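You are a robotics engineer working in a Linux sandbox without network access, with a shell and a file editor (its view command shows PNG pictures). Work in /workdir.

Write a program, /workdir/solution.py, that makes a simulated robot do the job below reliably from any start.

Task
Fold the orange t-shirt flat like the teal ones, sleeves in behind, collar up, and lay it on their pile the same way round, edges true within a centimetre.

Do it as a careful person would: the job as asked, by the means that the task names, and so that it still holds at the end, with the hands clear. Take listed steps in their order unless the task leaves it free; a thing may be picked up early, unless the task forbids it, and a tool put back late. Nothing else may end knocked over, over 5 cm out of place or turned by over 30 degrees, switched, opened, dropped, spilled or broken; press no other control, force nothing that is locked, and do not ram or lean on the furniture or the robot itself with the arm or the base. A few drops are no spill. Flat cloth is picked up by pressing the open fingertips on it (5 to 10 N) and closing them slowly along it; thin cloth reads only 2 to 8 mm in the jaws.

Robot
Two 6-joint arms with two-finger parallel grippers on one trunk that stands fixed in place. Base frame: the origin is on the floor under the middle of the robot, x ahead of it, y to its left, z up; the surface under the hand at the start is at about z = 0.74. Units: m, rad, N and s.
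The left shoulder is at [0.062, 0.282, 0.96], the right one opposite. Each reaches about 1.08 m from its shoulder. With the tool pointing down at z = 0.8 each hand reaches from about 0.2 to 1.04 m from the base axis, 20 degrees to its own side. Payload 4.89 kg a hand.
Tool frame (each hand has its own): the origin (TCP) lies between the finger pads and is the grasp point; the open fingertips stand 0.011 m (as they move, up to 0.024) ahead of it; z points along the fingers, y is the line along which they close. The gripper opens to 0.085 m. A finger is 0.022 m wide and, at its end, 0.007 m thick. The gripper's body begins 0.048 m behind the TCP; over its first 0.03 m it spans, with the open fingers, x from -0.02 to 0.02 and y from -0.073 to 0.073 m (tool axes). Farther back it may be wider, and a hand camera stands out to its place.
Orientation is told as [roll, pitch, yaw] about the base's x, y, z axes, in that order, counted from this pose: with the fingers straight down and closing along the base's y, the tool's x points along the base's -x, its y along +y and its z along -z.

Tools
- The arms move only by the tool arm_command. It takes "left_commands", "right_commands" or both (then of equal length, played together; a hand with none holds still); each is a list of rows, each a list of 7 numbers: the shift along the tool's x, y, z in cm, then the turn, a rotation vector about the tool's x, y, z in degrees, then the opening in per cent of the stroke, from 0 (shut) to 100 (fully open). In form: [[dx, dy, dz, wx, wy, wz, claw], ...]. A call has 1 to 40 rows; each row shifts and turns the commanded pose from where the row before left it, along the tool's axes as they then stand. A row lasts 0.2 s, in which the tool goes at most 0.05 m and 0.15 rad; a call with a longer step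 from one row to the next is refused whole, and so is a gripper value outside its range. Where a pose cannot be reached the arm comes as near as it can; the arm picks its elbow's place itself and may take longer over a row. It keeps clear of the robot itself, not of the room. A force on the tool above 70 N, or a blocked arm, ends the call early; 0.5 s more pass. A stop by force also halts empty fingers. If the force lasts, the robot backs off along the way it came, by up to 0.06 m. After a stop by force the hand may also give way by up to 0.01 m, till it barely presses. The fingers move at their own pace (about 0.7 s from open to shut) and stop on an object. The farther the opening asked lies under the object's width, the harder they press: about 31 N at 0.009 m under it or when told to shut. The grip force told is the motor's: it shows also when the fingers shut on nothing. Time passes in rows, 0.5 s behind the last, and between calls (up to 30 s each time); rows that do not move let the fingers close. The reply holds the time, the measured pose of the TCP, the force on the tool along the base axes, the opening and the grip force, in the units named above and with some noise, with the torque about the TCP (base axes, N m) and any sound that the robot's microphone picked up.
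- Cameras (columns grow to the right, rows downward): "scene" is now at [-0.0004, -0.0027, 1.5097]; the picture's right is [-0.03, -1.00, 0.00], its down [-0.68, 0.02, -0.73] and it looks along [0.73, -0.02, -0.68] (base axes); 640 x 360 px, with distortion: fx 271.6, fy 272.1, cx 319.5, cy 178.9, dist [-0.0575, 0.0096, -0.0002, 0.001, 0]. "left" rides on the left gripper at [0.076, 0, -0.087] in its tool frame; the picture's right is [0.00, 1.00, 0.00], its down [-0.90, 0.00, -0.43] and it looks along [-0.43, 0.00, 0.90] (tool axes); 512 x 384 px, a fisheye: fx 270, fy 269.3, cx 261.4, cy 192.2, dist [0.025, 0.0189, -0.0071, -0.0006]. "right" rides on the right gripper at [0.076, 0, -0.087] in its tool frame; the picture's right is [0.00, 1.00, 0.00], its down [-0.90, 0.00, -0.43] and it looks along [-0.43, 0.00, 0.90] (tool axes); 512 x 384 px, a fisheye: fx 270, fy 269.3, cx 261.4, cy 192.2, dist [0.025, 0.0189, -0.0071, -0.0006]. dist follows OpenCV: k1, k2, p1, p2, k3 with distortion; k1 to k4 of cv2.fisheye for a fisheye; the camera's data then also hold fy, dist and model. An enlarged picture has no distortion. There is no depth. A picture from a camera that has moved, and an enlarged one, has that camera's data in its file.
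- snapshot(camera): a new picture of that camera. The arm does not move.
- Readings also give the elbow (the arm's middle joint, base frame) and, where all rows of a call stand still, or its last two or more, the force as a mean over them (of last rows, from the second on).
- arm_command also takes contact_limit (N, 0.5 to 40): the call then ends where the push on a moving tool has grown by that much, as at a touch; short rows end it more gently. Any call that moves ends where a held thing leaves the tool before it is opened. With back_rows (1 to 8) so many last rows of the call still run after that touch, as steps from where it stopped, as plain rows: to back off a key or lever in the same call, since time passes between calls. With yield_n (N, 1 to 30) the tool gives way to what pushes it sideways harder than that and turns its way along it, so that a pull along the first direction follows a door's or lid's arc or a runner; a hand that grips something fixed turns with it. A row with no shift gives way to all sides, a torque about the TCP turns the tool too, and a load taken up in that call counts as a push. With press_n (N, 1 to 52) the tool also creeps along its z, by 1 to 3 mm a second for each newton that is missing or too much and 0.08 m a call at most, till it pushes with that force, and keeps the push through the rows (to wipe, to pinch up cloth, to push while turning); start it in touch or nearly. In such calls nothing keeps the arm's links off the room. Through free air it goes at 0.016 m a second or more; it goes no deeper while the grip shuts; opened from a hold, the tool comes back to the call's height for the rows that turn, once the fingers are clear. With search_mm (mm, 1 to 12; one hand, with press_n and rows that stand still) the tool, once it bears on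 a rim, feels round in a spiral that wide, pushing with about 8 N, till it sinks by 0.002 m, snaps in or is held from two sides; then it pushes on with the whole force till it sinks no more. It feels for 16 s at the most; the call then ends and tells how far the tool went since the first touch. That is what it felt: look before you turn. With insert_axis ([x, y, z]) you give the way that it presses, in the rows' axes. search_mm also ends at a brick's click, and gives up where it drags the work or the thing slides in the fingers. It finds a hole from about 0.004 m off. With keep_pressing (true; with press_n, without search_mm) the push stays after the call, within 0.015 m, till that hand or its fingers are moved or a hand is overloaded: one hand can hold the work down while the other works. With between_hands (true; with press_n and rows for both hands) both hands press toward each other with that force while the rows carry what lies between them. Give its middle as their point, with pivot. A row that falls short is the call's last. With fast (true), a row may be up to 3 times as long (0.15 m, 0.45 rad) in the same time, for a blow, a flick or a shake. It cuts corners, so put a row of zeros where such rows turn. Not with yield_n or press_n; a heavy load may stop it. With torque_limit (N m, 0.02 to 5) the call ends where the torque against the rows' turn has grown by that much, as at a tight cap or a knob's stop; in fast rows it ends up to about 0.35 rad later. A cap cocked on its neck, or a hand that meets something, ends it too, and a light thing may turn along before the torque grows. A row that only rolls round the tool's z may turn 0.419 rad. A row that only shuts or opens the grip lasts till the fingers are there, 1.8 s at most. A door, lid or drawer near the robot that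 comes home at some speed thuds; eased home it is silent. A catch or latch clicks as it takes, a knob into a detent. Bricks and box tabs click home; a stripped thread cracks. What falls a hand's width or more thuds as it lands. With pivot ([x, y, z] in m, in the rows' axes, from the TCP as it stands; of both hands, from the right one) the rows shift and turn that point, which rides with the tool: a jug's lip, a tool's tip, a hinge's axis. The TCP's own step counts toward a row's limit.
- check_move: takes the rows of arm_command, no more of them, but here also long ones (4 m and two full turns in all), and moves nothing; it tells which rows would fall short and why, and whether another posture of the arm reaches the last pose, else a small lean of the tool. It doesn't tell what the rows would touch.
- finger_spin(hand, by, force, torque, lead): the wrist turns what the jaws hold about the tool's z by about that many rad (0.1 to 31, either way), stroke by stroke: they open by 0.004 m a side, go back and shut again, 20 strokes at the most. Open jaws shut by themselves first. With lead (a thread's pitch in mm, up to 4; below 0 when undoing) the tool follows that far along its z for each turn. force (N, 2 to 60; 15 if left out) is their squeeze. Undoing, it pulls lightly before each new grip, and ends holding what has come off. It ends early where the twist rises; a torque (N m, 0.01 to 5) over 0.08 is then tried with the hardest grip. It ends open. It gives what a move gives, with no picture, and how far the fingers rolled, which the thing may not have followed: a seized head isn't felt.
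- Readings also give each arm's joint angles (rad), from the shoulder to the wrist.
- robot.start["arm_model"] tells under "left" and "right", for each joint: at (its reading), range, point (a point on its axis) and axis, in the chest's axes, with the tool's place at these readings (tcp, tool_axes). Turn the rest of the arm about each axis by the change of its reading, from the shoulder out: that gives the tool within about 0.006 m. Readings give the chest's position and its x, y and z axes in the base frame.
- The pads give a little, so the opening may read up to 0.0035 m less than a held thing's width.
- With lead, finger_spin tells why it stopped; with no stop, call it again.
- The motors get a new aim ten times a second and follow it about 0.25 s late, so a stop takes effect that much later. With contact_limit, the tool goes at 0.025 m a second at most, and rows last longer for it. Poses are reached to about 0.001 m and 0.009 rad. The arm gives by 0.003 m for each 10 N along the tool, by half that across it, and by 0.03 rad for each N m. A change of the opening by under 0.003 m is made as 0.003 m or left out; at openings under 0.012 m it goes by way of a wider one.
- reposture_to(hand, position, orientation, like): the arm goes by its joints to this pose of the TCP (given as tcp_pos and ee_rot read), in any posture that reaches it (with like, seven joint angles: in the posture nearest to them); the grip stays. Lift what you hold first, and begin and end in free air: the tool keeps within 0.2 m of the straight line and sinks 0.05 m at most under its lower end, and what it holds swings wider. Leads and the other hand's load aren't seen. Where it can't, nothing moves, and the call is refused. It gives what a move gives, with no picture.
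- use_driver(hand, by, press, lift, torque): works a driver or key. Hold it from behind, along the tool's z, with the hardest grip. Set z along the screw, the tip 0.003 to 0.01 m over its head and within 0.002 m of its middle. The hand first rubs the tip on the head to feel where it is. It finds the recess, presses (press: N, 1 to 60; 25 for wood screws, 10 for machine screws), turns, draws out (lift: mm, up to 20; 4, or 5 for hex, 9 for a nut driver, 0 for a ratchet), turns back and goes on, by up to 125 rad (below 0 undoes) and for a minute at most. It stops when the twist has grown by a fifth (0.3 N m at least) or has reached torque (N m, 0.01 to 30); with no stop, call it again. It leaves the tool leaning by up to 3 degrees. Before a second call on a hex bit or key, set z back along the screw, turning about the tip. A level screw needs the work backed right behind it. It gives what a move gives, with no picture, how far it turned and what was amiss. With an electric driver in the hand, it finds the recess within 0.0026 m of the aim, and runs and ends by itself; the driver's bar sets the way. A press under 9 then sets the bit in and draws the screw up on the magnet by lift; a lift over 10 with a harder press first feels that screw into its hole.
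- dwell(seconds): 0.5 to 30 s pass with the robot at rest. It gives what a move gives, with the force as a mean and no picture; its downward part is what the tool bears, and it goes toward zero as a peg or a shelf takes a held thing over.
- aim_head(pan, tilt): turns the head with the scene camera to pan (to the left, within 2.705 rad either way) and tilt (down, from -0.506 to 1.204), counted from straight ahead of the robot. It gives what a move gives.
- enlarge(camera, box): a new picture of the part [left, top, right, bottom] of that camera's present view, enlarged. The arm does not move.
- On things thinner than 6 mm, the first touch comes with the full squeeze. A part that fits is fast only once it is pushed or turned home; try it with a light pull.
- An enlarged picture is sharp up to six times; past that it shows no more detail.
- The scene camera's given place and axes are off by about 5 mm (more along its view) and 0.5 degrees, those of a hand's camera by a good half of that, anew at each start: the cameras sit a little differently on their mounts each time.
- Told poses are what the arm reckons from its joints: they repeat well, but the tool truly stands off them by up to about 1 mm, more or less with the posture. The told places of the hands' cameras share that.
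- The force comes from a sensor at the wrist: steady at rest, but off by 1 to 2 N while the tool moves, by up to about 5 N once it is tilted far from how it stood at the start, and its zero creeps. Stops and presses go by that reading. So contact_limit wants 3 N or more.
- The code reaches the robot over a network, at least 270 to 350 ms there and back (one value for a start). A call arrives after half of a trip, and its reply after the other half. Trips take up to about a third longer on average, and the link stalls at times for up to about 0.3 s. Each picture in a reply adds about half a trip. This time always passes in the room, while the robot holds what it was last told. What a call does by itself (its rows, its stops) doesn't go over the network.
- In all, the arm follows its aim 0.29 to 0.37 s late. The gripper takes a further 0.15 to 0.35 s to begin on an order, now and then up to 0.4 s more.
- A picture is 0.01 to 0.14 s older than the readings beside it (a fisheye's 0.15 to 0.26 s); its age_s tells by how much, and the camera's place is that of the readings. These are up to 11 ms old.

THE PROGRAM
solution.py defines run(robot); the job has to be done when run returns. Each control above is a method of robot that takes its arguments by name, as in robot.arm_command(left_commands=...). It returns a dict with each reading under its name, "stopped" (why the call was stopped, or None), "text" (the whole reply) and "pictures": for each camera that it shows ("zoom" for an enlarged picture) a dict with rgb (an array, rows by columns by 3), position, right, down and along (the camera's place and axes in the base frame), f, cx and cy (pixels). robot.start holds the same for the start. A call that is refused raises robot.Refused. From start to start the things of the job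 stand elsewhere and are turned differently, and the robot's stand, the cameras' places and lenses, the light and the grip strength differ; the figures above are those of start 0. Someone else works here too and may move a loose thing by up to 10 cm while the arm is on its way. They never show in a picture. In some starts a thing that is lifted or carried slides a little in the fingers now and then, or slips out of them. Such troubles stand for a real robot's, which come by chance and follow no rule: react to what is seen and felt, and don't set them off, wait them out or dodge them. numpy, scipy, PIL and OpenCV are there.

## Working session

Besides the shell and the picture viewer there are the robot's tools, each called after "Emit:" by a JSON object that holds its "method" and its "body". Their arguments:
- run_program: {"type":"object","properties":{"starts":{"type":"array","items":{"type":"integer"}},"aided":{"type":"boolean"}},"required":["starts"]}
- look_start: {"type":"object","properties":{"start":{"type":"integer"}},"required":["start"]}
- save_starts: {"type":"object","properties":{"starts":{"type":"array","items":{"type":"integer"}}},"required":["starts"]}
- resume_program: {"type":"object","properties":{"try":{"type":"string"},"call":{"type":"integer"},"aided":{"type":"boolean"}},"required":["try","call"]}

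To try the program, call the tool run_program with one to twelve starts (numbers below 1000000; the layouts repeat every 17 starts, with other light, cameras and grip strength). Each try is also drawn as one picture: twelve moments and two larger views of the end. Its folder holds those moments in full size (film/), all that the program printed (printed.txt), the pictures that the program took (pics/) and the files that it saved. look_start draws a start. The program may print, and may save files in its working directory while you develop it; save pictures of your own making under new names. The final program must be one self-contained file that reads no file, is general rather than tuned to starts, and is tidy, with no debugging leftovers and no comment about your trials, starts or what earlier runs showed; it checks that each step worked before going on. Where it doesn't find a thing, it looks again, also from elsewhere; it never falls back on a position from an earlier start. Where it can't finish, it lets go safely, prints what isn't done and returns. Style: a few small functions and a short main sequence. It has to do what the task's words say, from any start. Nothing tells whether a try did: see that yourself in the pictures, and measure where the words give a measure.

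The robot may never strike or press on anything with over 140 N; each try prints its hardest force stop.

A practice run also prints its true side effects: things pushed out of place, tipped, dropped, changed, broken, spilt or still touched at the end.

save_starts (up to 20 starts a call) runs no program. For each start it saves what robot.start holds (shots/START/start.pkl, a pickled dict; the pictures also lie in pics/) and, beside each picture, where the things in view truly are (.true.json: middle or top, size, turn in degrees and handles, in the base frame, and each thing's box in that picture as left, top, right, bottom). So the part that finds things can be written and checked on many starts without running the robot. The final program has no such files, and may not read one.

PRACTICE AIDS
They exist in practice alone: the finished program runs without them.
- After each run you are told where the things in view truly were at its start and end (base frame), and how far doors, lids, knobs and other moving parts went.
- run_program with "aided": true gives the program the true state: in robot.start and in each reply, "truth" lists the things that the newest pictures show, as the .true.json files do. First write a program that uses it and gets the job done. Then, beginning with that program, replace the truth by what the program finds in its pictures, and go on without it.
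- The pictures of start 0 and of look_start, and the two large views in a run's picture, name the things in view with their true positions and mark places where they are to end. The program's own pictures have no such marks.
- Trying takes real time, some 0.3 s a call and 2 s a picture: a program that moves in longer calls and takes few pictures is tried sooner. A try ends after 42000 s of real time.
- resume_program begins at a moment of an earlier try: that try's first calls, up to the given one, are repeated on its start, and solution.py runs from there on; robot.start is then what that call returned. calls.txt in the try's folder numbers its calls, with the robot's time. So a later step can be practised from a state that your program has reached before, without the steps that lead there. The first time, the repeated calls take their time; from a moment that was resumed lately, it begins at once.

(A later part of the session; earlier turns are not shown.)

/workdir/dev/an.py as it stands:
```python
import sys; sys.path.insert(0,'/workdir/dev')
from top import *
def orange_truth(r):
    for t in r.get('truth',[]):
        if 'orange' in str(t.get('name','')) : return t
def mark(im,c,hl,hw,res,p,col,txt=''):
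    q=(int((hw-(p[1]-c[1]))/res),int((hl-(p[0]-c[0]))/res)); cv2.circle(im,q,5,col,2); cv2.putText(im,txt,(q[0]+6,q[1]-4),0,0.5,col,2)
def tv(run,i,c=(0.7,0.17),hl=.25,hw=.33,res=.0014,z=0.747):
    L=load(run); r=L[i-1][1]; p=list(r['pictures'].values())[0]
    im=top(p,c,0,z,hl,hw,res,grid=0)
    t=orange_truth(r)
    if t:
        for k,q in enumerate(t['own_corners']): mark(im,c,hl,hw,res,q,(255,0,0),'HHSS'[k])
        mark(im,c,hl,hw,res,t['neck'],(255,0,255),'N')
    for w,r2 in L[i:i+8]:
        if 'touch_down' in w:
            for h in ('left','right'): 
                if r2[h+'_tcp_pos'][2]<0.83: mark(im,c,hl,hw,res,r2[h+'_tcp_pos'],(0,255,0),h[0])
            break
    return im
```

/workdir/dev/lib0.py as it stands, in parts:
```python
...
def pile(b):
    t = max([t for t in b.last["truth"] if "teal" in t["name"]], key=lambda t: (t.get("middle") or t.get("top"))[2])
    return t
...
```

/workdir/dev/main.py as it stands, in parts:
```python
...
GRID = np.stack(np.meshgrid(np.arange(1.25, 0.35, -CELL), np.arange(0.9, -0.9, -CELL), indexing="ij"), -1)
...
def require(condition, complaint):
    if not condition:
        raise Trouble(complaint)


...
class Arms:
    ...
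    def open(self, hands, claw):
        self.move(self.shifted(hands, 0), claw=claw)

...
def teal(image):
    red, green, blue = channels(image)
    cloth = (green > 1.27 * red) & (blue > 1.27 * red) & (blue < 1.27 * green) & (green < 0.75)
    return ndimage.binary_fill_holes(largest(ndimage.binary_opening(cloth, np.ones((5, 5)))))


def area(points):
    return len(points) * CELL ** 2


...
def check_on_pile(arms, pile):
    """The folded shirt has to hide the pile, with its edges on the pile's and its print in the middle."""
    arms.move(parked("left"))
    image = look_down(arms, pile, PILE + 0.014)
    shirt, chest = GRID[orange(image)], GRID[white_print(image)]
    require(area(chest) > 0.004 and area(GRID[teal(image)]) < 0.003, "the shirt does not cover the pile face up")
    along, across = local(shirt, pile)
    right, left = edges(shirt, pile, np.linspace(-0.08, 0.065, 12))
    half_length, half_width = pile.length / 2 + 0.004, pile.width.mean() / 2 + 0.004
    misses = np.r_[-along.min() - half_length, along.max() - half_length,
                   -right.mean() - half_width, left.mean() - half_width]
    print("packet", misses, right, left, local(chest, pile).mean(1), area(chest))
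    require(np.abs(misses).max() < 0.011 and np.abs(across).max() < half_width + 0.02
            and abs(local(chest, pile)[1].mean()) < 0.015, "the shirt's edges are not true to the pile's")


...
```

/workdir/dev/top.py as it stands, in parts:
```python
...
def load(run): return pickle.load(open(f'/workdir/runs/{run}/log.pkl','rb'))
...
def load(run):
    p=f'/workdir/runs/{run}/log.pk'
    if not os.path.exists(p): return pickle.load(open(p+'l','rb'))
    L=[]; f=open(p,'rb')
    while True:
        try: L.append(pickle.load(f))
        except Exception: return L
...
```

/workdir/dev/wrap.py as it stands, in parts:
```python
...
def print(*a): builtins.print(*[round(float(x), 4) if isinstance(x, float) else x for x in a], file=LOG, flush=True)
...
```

```bash
cd /workdir && python3 - <<'E'
s=open('dev/main.py').read()
a='''    require(area(chest) > 0.004 and area(GRID[teal(image)]) < 0.003, "the shirt does not cover the pile face up")
'''
b='''    bare = GRID[teal(image) & (np.linalg.norm(GRID - pile.centre, axis=2) < 0.25)]
    require(area(chest) > 0.004 and area(bare) < 0.003, "the shirt does not cover the pile face up")
'''
assert a in s; open('dev/main.py','w').write(s.replace(a,b))
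E
cat dev/main.py dev/wrap.py dev/var.py > solution.py
for e in "SD=1 WAY=1" "SD=-1 WAY=-1" "SD=1 WAY=-1" "SD=-1 WAY=1"; do echo "== $e"; env $e python3 dev/dry.py >/dev/null; grep -v -E "^\[|^pile" /tmp/log.txt | cut -c1-200 | head -7; grep -E "fold_sides|fold_onto|measure" /tmp/log.txt | head -19 | sed -E 's/F\[[^]]*\]//g; s/ w[0-9]+//; s/arm_ //; s/fold_and_stack.//' | grep -v -E "snap|open|parked" | cut -c1-170 | awk -v e="$e" 'e=="SD=-1 WAY=-1"'; done
```

```text
== SD=1 WAY=1
variant 0
flat Place(centre=array([0.797, 0.076]), heading=np.float64(-1.6394656039133761)) [0.158 0.145] -0.2754 0.1276 0.0052
strip Outline(centre=array([0.705, 0.19 ]), heading=np.float64(-0.7941075215077325), length=np.float64(0.42408302714062773), width=array([0.151, 0.171, 0.168, 0.165, 0.165, 0.164, 0.167, 0.167, 0.167,
packet [-0.012 -0.004  0.01   0.004] [-0.086 -0.086 -0.091 -0.093 -0.095 -0.097 -0.099 -0.104 -0.106 -0.106 -0.11  -0.112] [0.09  0.09  0.089 0.089 0.089 0.091 0.093 0.094 0.094 0.096 0.098 0.1  ] [-0
fold_and_stack: the shirt's edges are not true to the pile's
flat Place(centre=array([0.797, 0.076]), heading=np.float64(-1.6394656039133761)) [0.158 0.145] -0.2754 0.1276 0.0052
strip Outline(centre=array([0.705, 0.19 ]), heading=np.float64(-0.7941075215077325), length=np.float64(0.42408302714062773), width=array([0.151, 0.171, 0.168, 0.165, 0.165, 0.164, 0.167, 0.167, 0.167,
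== SD=-1 WAY=-1
variant 0
flat Place(centre=array([0.683, 0.224]), heading=np.float64(1.5021270496764176)) [0.158 0.145] -0.2754 0.1276 0.0052
strip Outline(centre=array([0.705, 0.11 ]), heading=np.float64(0.7761336070544703), length=np.float64(0.42274797203736747), width=array([0.15 , 0.171, 0.168, 0.166, 0.166, 0.166, 0.167, 0.167, 0.167, 
packet [-0.012 -0.004  0.01   0.004] [-0.086 -0.086 -0.091 -0.093 -0.095 -0.097 -0.099 -0.104 -0.106 -0.106 -0.11  -0.112] [0.09  0.09  0.089 0.089 0.089 0.091 0.093 0.094 0.094 0.096 0.098 0.1  ] [-0
fold_and_stack: the shirt's edges are not true to the pile's
flat Place(centre=array([0.683, 0.224]), heading=np.float64(1.5021270496764176)) [0.158 0.145] -0.2754 0.1276 0.0052
strip Outline(centre=array([0.705, 0.11 ]), heading=np.float64(0.7761336070544703), length=np.float64(0.42274797203736747), width=array([0.15 , 0.171, 0.168, 0.166, 0.166, 0.166, 0.167, 0.167, 0.167, 
[51] fold_sides/fold_line t=111.8 l:[0.7621, 0.159, 1.1679][-0.022, 0.064, -0.002]  85.0 r:[0.38, -0.4, 1.005][0.0, 0.0, 0.0]  85.0 
[53] fold_sides/pinch t=115.4 l:[0.7745, 0.3318, 0.776][0.0, 0.0, -1.639]  38.2 r:[0.7486, -0.0443, 0.776][0.0, 0.0, 1.502]  38.2 
[55] fold_sides/pinch t=119.8 l:[0.7745, 0.3318, 0.7668][0.0, 0.0, -1.639]  3.6 r:[0.7486, -0.0443, 0.7668][0.0, 0.0, 1.502]  3.6 
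[56] fold_sides t=122.4 l:[0.7546, 0.3332, 1.155][0.0, 0.0, -1.639]  3.6 r:[0.7287, -0.0429, 1.155][0.0, 0.0, 1.502]  3.6 
[57] fold_sides/pull_taut t=124.2 l:[0.7552, 0.3415, 1.155][0.0, 0.0, -1.639]  3.6 r:[0.7281, -0.0512, 1.155][0.0, 0.0, 1.502]  3.6 touch
[58] fold_sides t=126.2 l:[0.9048, 0.1768, 1.124][0.264, 0.143, -2.337]  3.6 r:[0.6401, -0.0963, 1.125][0.0, 0.0, 0.785]  3.6 
[59] fold_sides t=131.0 l:[0.9056, 0.175, 0.7783][-0.165, 0.182, -2.325]  3.6 r:[0.6422, -0.0985, 0.7762][0.5, 0.0, 0.785]  3.6 
[61] fold_sides t=133.8 l:[0.9378, 0.1399, 0.8842][0.045, 0.265, -2.282]  17.0 r:[0.679, -0.1353, 0.8822][0.5, 0.0, 0.785]  17.0 
[62] measure_strip t=138.1 l:[0.38, 0.4, 1.005][0.0, 0.0, 0.0]  17.0 
[63] measure_strip/look_down t=141.3 r:[0.6699, 0.1451, 1.0462][0.0, 0.12, 2.356]  85.0 
[67] fold_onto_pile t=145.8 l:[0.6066, 0.1902, 0.9241][0.0, -0.28, -0.795]  51.0 r:[0.7836, 0.0099, 0.9241][0.0, -0.28, 2.347]  51.0 
[68] fold_onto_pile/pinch t=147.7 l:[0.6661, 0.1296, 0.7751][-0.0, -0.28, -0.795]  51.0 r:[0.724, 0.0705, 0.7751][-0.0, -0.28, 2.347]  51.0 
[70] fold_onto_pile/pinch t=151.9 l:[0.6659, 0.1298, 0.7668][0.0, -0.28, -0.795]  3.6 r:[0.7242, 0.0703, 0.7668][0.0, -0.28, 2.347]  3.6 
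[71] fold_onto_pile t=154.9 l:[0.7785, 0.2434, 1.0541][-0.0, -0.28, -0.795]  3.6 r:[0.8303, 0.1733, 1.0509][-0.586, -0.172, 2.482]  3.6 
[72] fold_onto_pile t=159.3 l:[0.7912, -0.197, 1.0521][0.233, -0.457, -1.641]  3.6 r:[0.797, -0.2886, 1.0541][0.0, -0.28, 1.586]  3.6 
[73] fold_onto_pile t=162.6 l:[0.5624, -0.2043, 0.8176][0.669, -0.222, -1.728]  3.6 r:[0.5636, -0.292, 0.8176][-0.669, -0.222, 1.758]  3.6 
== SD=1 WAY=-1
variant 0
flat Place(centre=array([0.683, 0.076]), heading=np.float64(-1.5021270496764172)) [0.145 0.158] -0.2754 0.1276 0.0052
strip Outline(centre=array([0.705, 0.19 ]), heading=np.float64(-0.7941075215077325), length=np.float64(0.42408302714062773), width=array([0.151, 0.171, 0.168, 0.165, 0.165, 0.164, 0.167, 0.167, 0.167,
packet [-0.012 -0.004  0.01   0.004] [-0.086 -0.086 -0.091 -0.093 -0.095 -0.097 -0.099 -0.104 -0.106 -0.106 -0.11  -0.112] [0.09  0.09  0.089 0.089 0.089 0.091 0.093 0.094 0.094 0.096 0.098 0.1  ] [-0
fold_and_stack: the shirt's edges are not true to the pile's
flat Place(centre=array([0.683, 0.076]), heading=np.float64(-1.5021270496764172)) [0.145 0.158] -0.2754 0.1276 0.0052
strip Outline(centre=array([0.705, 0.19 ]), heading=np.float64(-0.7941075215077325), length=np.float64(0.42408302714062773), width=array([0.151, 0.171, 0.168, 0.165, 0.165, 0.164, 0.167, 0.167, 0.167,
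== SD=-1 WAY=1
variant 0
flat Place(centre=array([0.797, 0.224]), heading=np.float64(1.639465603913376)) [0.145 0.158] -0.2754 0.1276 0.0052
strip Outline(centre=array([0.705, 0.11 ]), heading=np.float64(0.7761336070544703), length=np.float64(0.42274797203736747), width=array([0.15 , 0.171, 0.168, 0.166, 0.166, 0.166, 0.167, 0.167, 0.167, 
packet [-0.012 -0.004  0.01   0.004] [-0.086 -0.086 -0.091 -0.093 -0.095 -0.097 -0.099 -0.104 -0.106 -0.106 -0.11  -0.112] [0.09  0.09  0.089 0.089 0.089 0.091 0.093 0.094 0.094 0.096 0.098 0.1  ] [-0
fold_and_stack: the shirt's edges are not true to the pile's
flat Place(centre=array([0.797, 0.224]), heading=np.float64(1.639465603913376)) [0.145 0.158] -0.2754 0.1276 0.0052
strip Outline(centre=array([0.705, 0.11 ]), heading=np.float64(0.7761336070544703), length=np.float64(0.42274797203736747), width=array([0.15 , 0.171, 0.168, 0.166, 0.166, 0.166, 0.167, 0.167, 0.167, 
```

Emit:
{"method": "run_program", "body": {"starts": [26,31,34,35,36,37,38,39,40,41], "aided": true}}

```text
start 26: the program ran to its end; ended at 41 s after 16 calls; force stops 0; side effects: paw tee is still touched; picture: runs/021_start26/film.png
truly, at the start (base frame, m): orange t-shirt middle [0.771, 0.213, 0.766], its own corners (two of the hem, then the upper outer ends) [[0.79, 0.212, 0.741], [0.742, 0.258, 0.741], [0.711, 0.287, 0.745], [0.855, 0.16, 0.741]], the middle of its top edge [0.74, 0.324, 0.741], 24% lying open; folded teal t-shirt middle [0.791, -0.217, 0.771], turned -122.0 degrees; folded teal t-shirt middle [0.789, -0.208, 0.75], turned -125.0 degrees
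truly, at the end (base frame, m): orange t-shirt middle [0.773, 0.211, 0.766], its own corners (two of the hem, then the upper outer ends) [[0.791, 0.212, 0.741], [0.741, 0.255, 0.741], [0.71, 0.284, 0.745], [0.85, 0.15, 0.741]], the middle of its top edge [0.738, 0.336, 0.742], 23% lying open; folded teal t-shirt middle [0.789, -0.208, 0.75], turned -125.0 degrees; folded teal t-shirt middle [0.791, -0.217, 0.771], turned -122.0 degrees
/workdir/runs/021_start26

start 31: the program ran to its end; ended at 42 s after 16 calls; force stops 0; side effects: paw tee is still touched; picture: runs/021_start31/film.png
truly, at the start (base frame, m): orange t-shirt middle [0.834, 0.243, 0.766], its own corners (two of the hem, then the upper outer ends) [[0.853, 0.242, 0.741], [0.802, 0.286, 0.741], [0.77, 0.313, 0.745], [0.92, 0.194, 0.741]], the middle of its top edge [0.797, 0.352, 0.741], 24% lying open; folded teal t-shirt middle [0.834, -0.106, 0.771], turned -97.0 degrees; folded teal t-shirt middle [0.832, -0.109, 0.75], turned -99.0 degrees
truly, at the end (base frame, m): orange t-shirt middle [0.834, 0.244, 0.765], its own corners (two of the hem, then the upper outer ends) [[0.854, 0.243, 0.741], [0.803, 0.286, 0.741], [0.774, 0.319, 0.747], [0.916, 0.188, 0.741]], the middle of its top edge [0.79, 0.37, 0.743], 24% lying open; folded teal t-shirt middle [0.832, -0.109, 0.75], turned -99.0 degrees; folded teal t-shirt middle [0.834, -0.106, 0.771], turned -97.0 degrees
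/workdir/runs/021_start31

start 34: the program ran to its end; ended at 37 s after 16 calls; force stops 0; side effects: paw tee is still touched; picture: runs/021_start34/film.png
truly, at the start (base frame, m): orange t-shirt middle [0.793, -0.017, 0.766], its own corners (two of the hem, then the upper outer ends) [[0.812, -0.019, 0.741], [0.767, 0.03, 0.741], [0.738, 0.061, 0.745], [0.873, -0.075, 0.741]], the middle of its top edge [0.769, 0.096, 0.741], 24% lying open; folded teal t-shirt middle [0.834, -0.398, 0.771], turned -72.0 degrees; folded teal t-shirt middle [0.832, -0.391, 0.75], turned -75.0 degrees
truly, at the end (base frame, m): orange t-shirt middle [0.792, -0.018, 0.767], its own corners (two of the hem, then the upper outer ends) [[0.812, -0.02, 0.741], [0.765, 0.03, 0.741], [0.735, 0.059, 0.746], [0.866, -0.083, 0.741]], the middle of its top edge [0.76, 0.112, 0.748], 24% lying open; folded teal t-shirt middle [0.832, -0.391, 0.75], turned -75.0 degrees; folded teal t-shirt middle [0.834, -0.398, 0.771], turned -72.0 degrees
/workdir/runs/021_start34

start 35: the program ran to its end; ended at 39 s after 16 calls; force stops 0; side effects: paw tee is still touched; picture: runs/021_start35/film.png
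truly, at the start (base frame, m): orange t-shirt middle [0.775, 0.002, 0.766], its own corners (two of the hem, then the upper outer ends) [[0.789, -0.011, 0.741], [0.778, 0.055, 0.741], [0.771, 0.097, 0.745], [0.809, -0.091, 0.741]], the middle of its top edge [0.817, 0.109, 0.741], 24% lying open
truly, at the end (base frame, m): orange t-shirt middle [0.777, 0.004, 0.766], its own corners (two of the hem, then the upper outer ends) [[0.789, -0.011, 0.741], [0.781, 0.057, 0.741], [0.78, 0.101, 0.744], [0.826, -0.088, 0.757]], the middle of its top edge [0.825, 0.119, 0.742], 24% lying open; folded teal t-shirt middle [0.964, -0.333, 0.75], turned -120.0 degrees; folded teal t-shirt middle [0.966, -0.341, 0.771], turned -117.0 degrees
/workdir/runs/021_start35

start 36: the program ran to its end; ended at 34 s after 16 calls; force stops 0; side effects: paw tee is still touched; picture: runs/021_start36/film.png
truly, at the start (base frame, m): orange t-shirt middle [0.781, -0.048, 0.766], its own corners (two of the hem, then the upper outer ends) [[0.795, -0.061, 0.741], [0.786, 0.005, 0.741], [0.781, 0.047, 0.745], [0.813, -0.142, 0.741]], the middle of its top edge [0.826, 0.058, 0.741], 24% lying open; folded teal t-shirt middle [0.794, -0.349, 0.771], turned -116.0 degrees; folded teal t-shirt middle [0.793, -0.34, 0.75], turned -119.0 degrees
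truly, at the end (base frame, m): orange t-shirt middle [0.784, -0.048, 0.766], its own corners (two of the hem, then the upper outer ends) [[0.795, -0.061, 0.741], [0.786, 0.006, 0.741], [0.783, 0.048, 0.744], [0.845, -0.151, 0.753]], the middle of its top edge [0.823, 0.058, 0.742], 24% lying open; folded teal t-shirt middle [0.793, -0.34, 0.75], turned -119.0 degrees; folded teal t-shirt middle [0.794, -0.349, 0.771], turned -116.0 degrees
/workdir/runs/021_start36

start 37: the program ran to its end; ended at 40 s after 16 calls; force stops 0; side effects: paw tee is still touched; picture: runs/021_start37/film.png
truly, at the start (base frame, m): orange t-shirt middle [0.77, 0.046, 0.766], its own corners (two of the hem, then the upper outer ends) [[0.788, 0.04, 0.741], [0.751, 0.096, 0.741], [0.728, 0.131, 0.745], [0.839, -0.025, 0.741]], the middle of its top edge [0.765, 0.161, 0.741], 24% lying open; folded teal t-shirt middle [0.778, -0.332, 0.771], turned -91.0 degrees; folded teal t-shirt middle [0.776, -0.33, 0.75], turned -93.0 degrees
truly, at the end (base frame, m): orange t-shirt middle [0.773, 0.047, 0.765], its own corners (two of the hem, then the upper outer ends) [[0.788, 0.04, 0.741], [0.751, 0.096, 0.741], [0.731, 0.133, 0.744], [0.879, -0.019, 0.752]], the middle of its top edge [0.774, 0.184, 0.744], 25% lying open; folded teal t-shirt middle [0.776, -0.33, 0.75], turned -93.0 degrees; folded teal t-shirt middle [0.778, -0.332, 0.771], turned -91.0 degrees
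/workdir/runs/021_start37

start 38: the program ran to its end; ended at 41 s after 16 calls; force stops 0; side effects: paw tee is still touched; picture: runs/021_start38/film.png
truly, at the start (base frame, m): orange t-shirt middle [0.802, -0.035, 0.766], its own corners (two of the hem, then the upper outer ends) [[0.819, -0.044, 0.741], [0.793, 0.017, 0.741], [0.776, 0.056, 0.745], [0.857, -0.117, 0.741]], the middle of its top edge [0.818, 0.079, 0.741], 24% lying open; folded teal t-shirt middle [0.733, -0.247, 0.771], turned -94.0 degrees; folded teal t-shirt middle [0.731, -0.248, 0.75], turned -96.0 degrees
truly, at the end (base frame, m): orange t-shirt middle [0.802, -0.034, 0.767], its own corners (two of the hem, then the upper outer ends) [[0.819, -0.044, 0.741], [0.791, 0.019, 0.741], [0.774, 0.057, 0.746], [0.855, -0.119, 0.776]], the middle of its top edge [0.817, 0.095, 0.742], 23% lying open; folded teal t-shirt middle [0.733, -0.247, 0.771], turned -94.0 degrees; folded teal t-shirt middle [0.731, -0.248, 0.75], turned -96.0 degrees
/workdir/runs/021_start38

start 39: the program ran to its end; ended at 39 s after 16 calls; force stops 0; side effects: paw tee is still touched; picture: runs/021_start39/film.png
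truly, at the start (base frame, m): orange t-shirt middle [0.839, -0.106, 0.766], its own corners (two of the hem, then the upper outer ends) [[0.856, -0.113, 0.741], [0.826, -0.054, 0.741], [0.807, -0.016, 0.745], [0.9, -0.183, 0.741]], the middle of its top edge [0.846, 0.009, 0.741], 24% lying open
truly, at the end (base frame, m): orange t-shirt middle [0.845, -0.106, 0.763], its own corners (two of the hem, then the upper outer ends) [[0.857, -0.113, 0.741], [0.825, -0.054, 0.741], [0.809, -0.016, 0.744], [0.932, -0.198, 0.741]], the middle of its top edge [0.838, 0.007, 0.742], 26% lying open; folded teal t-shirt middle [0.937, -0.41, 0.75], turned -112.0 degrees; folded teal t-shirt middle [0.939, -0.416, 0.771], turned -109.0 degrees
/workdir/runs/021_start39

start 40: the program ran to its end; ended at 46 s after 16 calls; force stops 0; side effects: paw tee is still touched; picture: runs/021_start40/film.png
truly, at the start (base frame, m): orange t-shirt middle [0.774, -0.025, 0.766], its own corners (two of the hem, then the upper outer ends) [[0.792, -0.031, 0.741], [0.755, 0.025, 0.741], [0.731, 0.06, 0.745], [0.844, -0.095, 0.741]], the middle of its top edge [0.768, 0.09, 0.741], 24% lying open; folded teal t-shirt middle [0.958, -0.382, 0.771], turned -99.0 degrees
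truly, at the end (base frame, m): orange t-shirt middle [0.775, -0.024, 0.767], its own corners (two of the hem, then the upper outer ends) [[0.792, -0.031, 0.741], [0.753, 0.026, 0.741], [0.729, 0.06, 0.746], [0.859, -0.1, 0.769]], the middle of its top edge [0.765, 0.103, 0.742], 24% lying open; folded teal t-shirt middle [0.956, -0.384, 0.75], turned -102.0 degrees; folded teal t-shirt middle [0.958, -0.382, 0.771], turned -99.0 degrees
/workdir/runs/021_start40

start 41: the program ran to its end; ended at 41 s after 15 calls; force stops 0; side effects: paw tee is still touched; picture: runs/021_start41/film.png
truly, at the start (base frame, m): orange t-shirt middle [0.836, -0.104, 0.766], its own corners (two of the hem, then the upper outer ends) [[0.852, -0.112, 0.741], [0.825, -0.051, 0.741], [0.807, -0.013, 0.745], [0.893, -0.184, 0.741]], the middle of its top edge [0.848, 0.011, 0.741], 24% lying open; folded teal t-shirt middle [0.831, -0.569, 0.771], turned -83.0 degrees; folded teal t-shirt middle [0.831, -0.562, 0.75], turned -86.0 degrees
truly, at the end (base frame, m): orange t-shirt middle [0.841, -0.103, 0.761], its own corners (two of the hem, then the upper outer ends) [[0.852, -0.112, 0.741], [0.824, -0.051, 0.741], [0.809, -0.012, 0.745], [0.927, -0.197, 0.741]], the middle of its top edge [0.842, 0.02, 0.742], 26% lying open; folded teal t-shirt middle [0.831, -0.562, 0.75], turned -86.0 degrees; folded teal t-shirt middle [0.831, -0.569, 0.771], turned -83.0 degrees
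/workdir/runs/021_start41
```

```bash
cd /workdir; python3 - <<'E'
import sys; sys.path.insert(0,'/workdir/dev')
from an import *
import re
for s in (26,37,31,38,34,39,35,40,36,41):
    run=f'021_start{s}'; L=load(run); log=open(f'runs/{run}/log.txt').read()
    w=[int(x) for x in re.findall(r'^\[\d+\].* w(\d+) ',log,re.M)]
    out=[]
    for i,(n,r) in enumerate(L):
        if i and 'touch_down' in L[i-1][0]:
            nx=L[i+1][1] if i+1<len(L) else r
            out.append(f"dt {r['t']-L[i-1][1]['t']:.1f} wall {w[i]-w[i-1]} width {r['left_gripper_width']*1000:.1f} F {r['left_gripper_force']} -> {nx['left_gripper_width']*1000:.1f} {nx['left_gripper_force']}")
    print(s,log.split('\n')[0],' | '.join(out),re.findall('TROUBLE.*',log))
E
```

```text
26 variant 0 dt 3.4 wall 204 width 4.0 F 28.4 -> 4.0 28.1 | dt 8.4 wall 499 width 7.6 F 3.7 -> 4.3 27.2 []
37 variant 0 dt 3.8 wall 201 width 2.3 F 16.2 -> 2.3 15.5 | dt 8.4 wall 459 width 6.5 F 2.6 -> 3.1 19.8 []
31 variant 1 dt 5.8 wall 407 width 5.5 F 43.1 -> 5.5 42.7 | dt 9.8 wall 457 width 4.7 F 7.4 -> 4.7 7.8 []
38 variant 1 dt 9.0 wall 526 width 6.3 F 3.2 -> 5.9 1.8 | dt 4.8 wall 204 width 5.9 F 20.1 -> 5.9 19.1 []
34 variant 2 dt 2.5 wall 153 width 3.5 F 40.2 -> 3.5 40.2 | dt 6.6 wall 465 width 5.9 F 18.9 -> 5.1 39.6 []
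39 variant 2 dt 6.7 wall 377 width 2.8 F 7.9 -> 2.8 7.5 | dt 4.0 wall 190 width 1.6 F 25.5 -> 1.6 26.3 []
35 variant 3 dt 9.4 wall 672 width 6.9 F 6.2 -> 6.4 4.3 | dt 3.6 wall 131 width 2.8 F 29.9 -> 2.8 30.2 []
40 variant 3 dt 9.2 wall 434 width 5.1 F 3.3 -> 4.7 3.1 | dt 9.4 wall 489 width 7.2 F 4.3 -> 6.8 3.2 []
36 variant 4 dt 2.1 wall 157 width 3.6 F 29.8 -> 3.6 29.7 | dt 3.4 wall 248 width 3.1 F 29.6 -> 3.1 29.8 []
41 variant 4 dt 7.2 wall 410 width 6.6 F 4.1 -> 3.2 26.0 | dt 4.1 wall 206 width 0.0 F 16.5 -> 0.0 16.5 ['TROUBLE the left hand holds no cloth']
```

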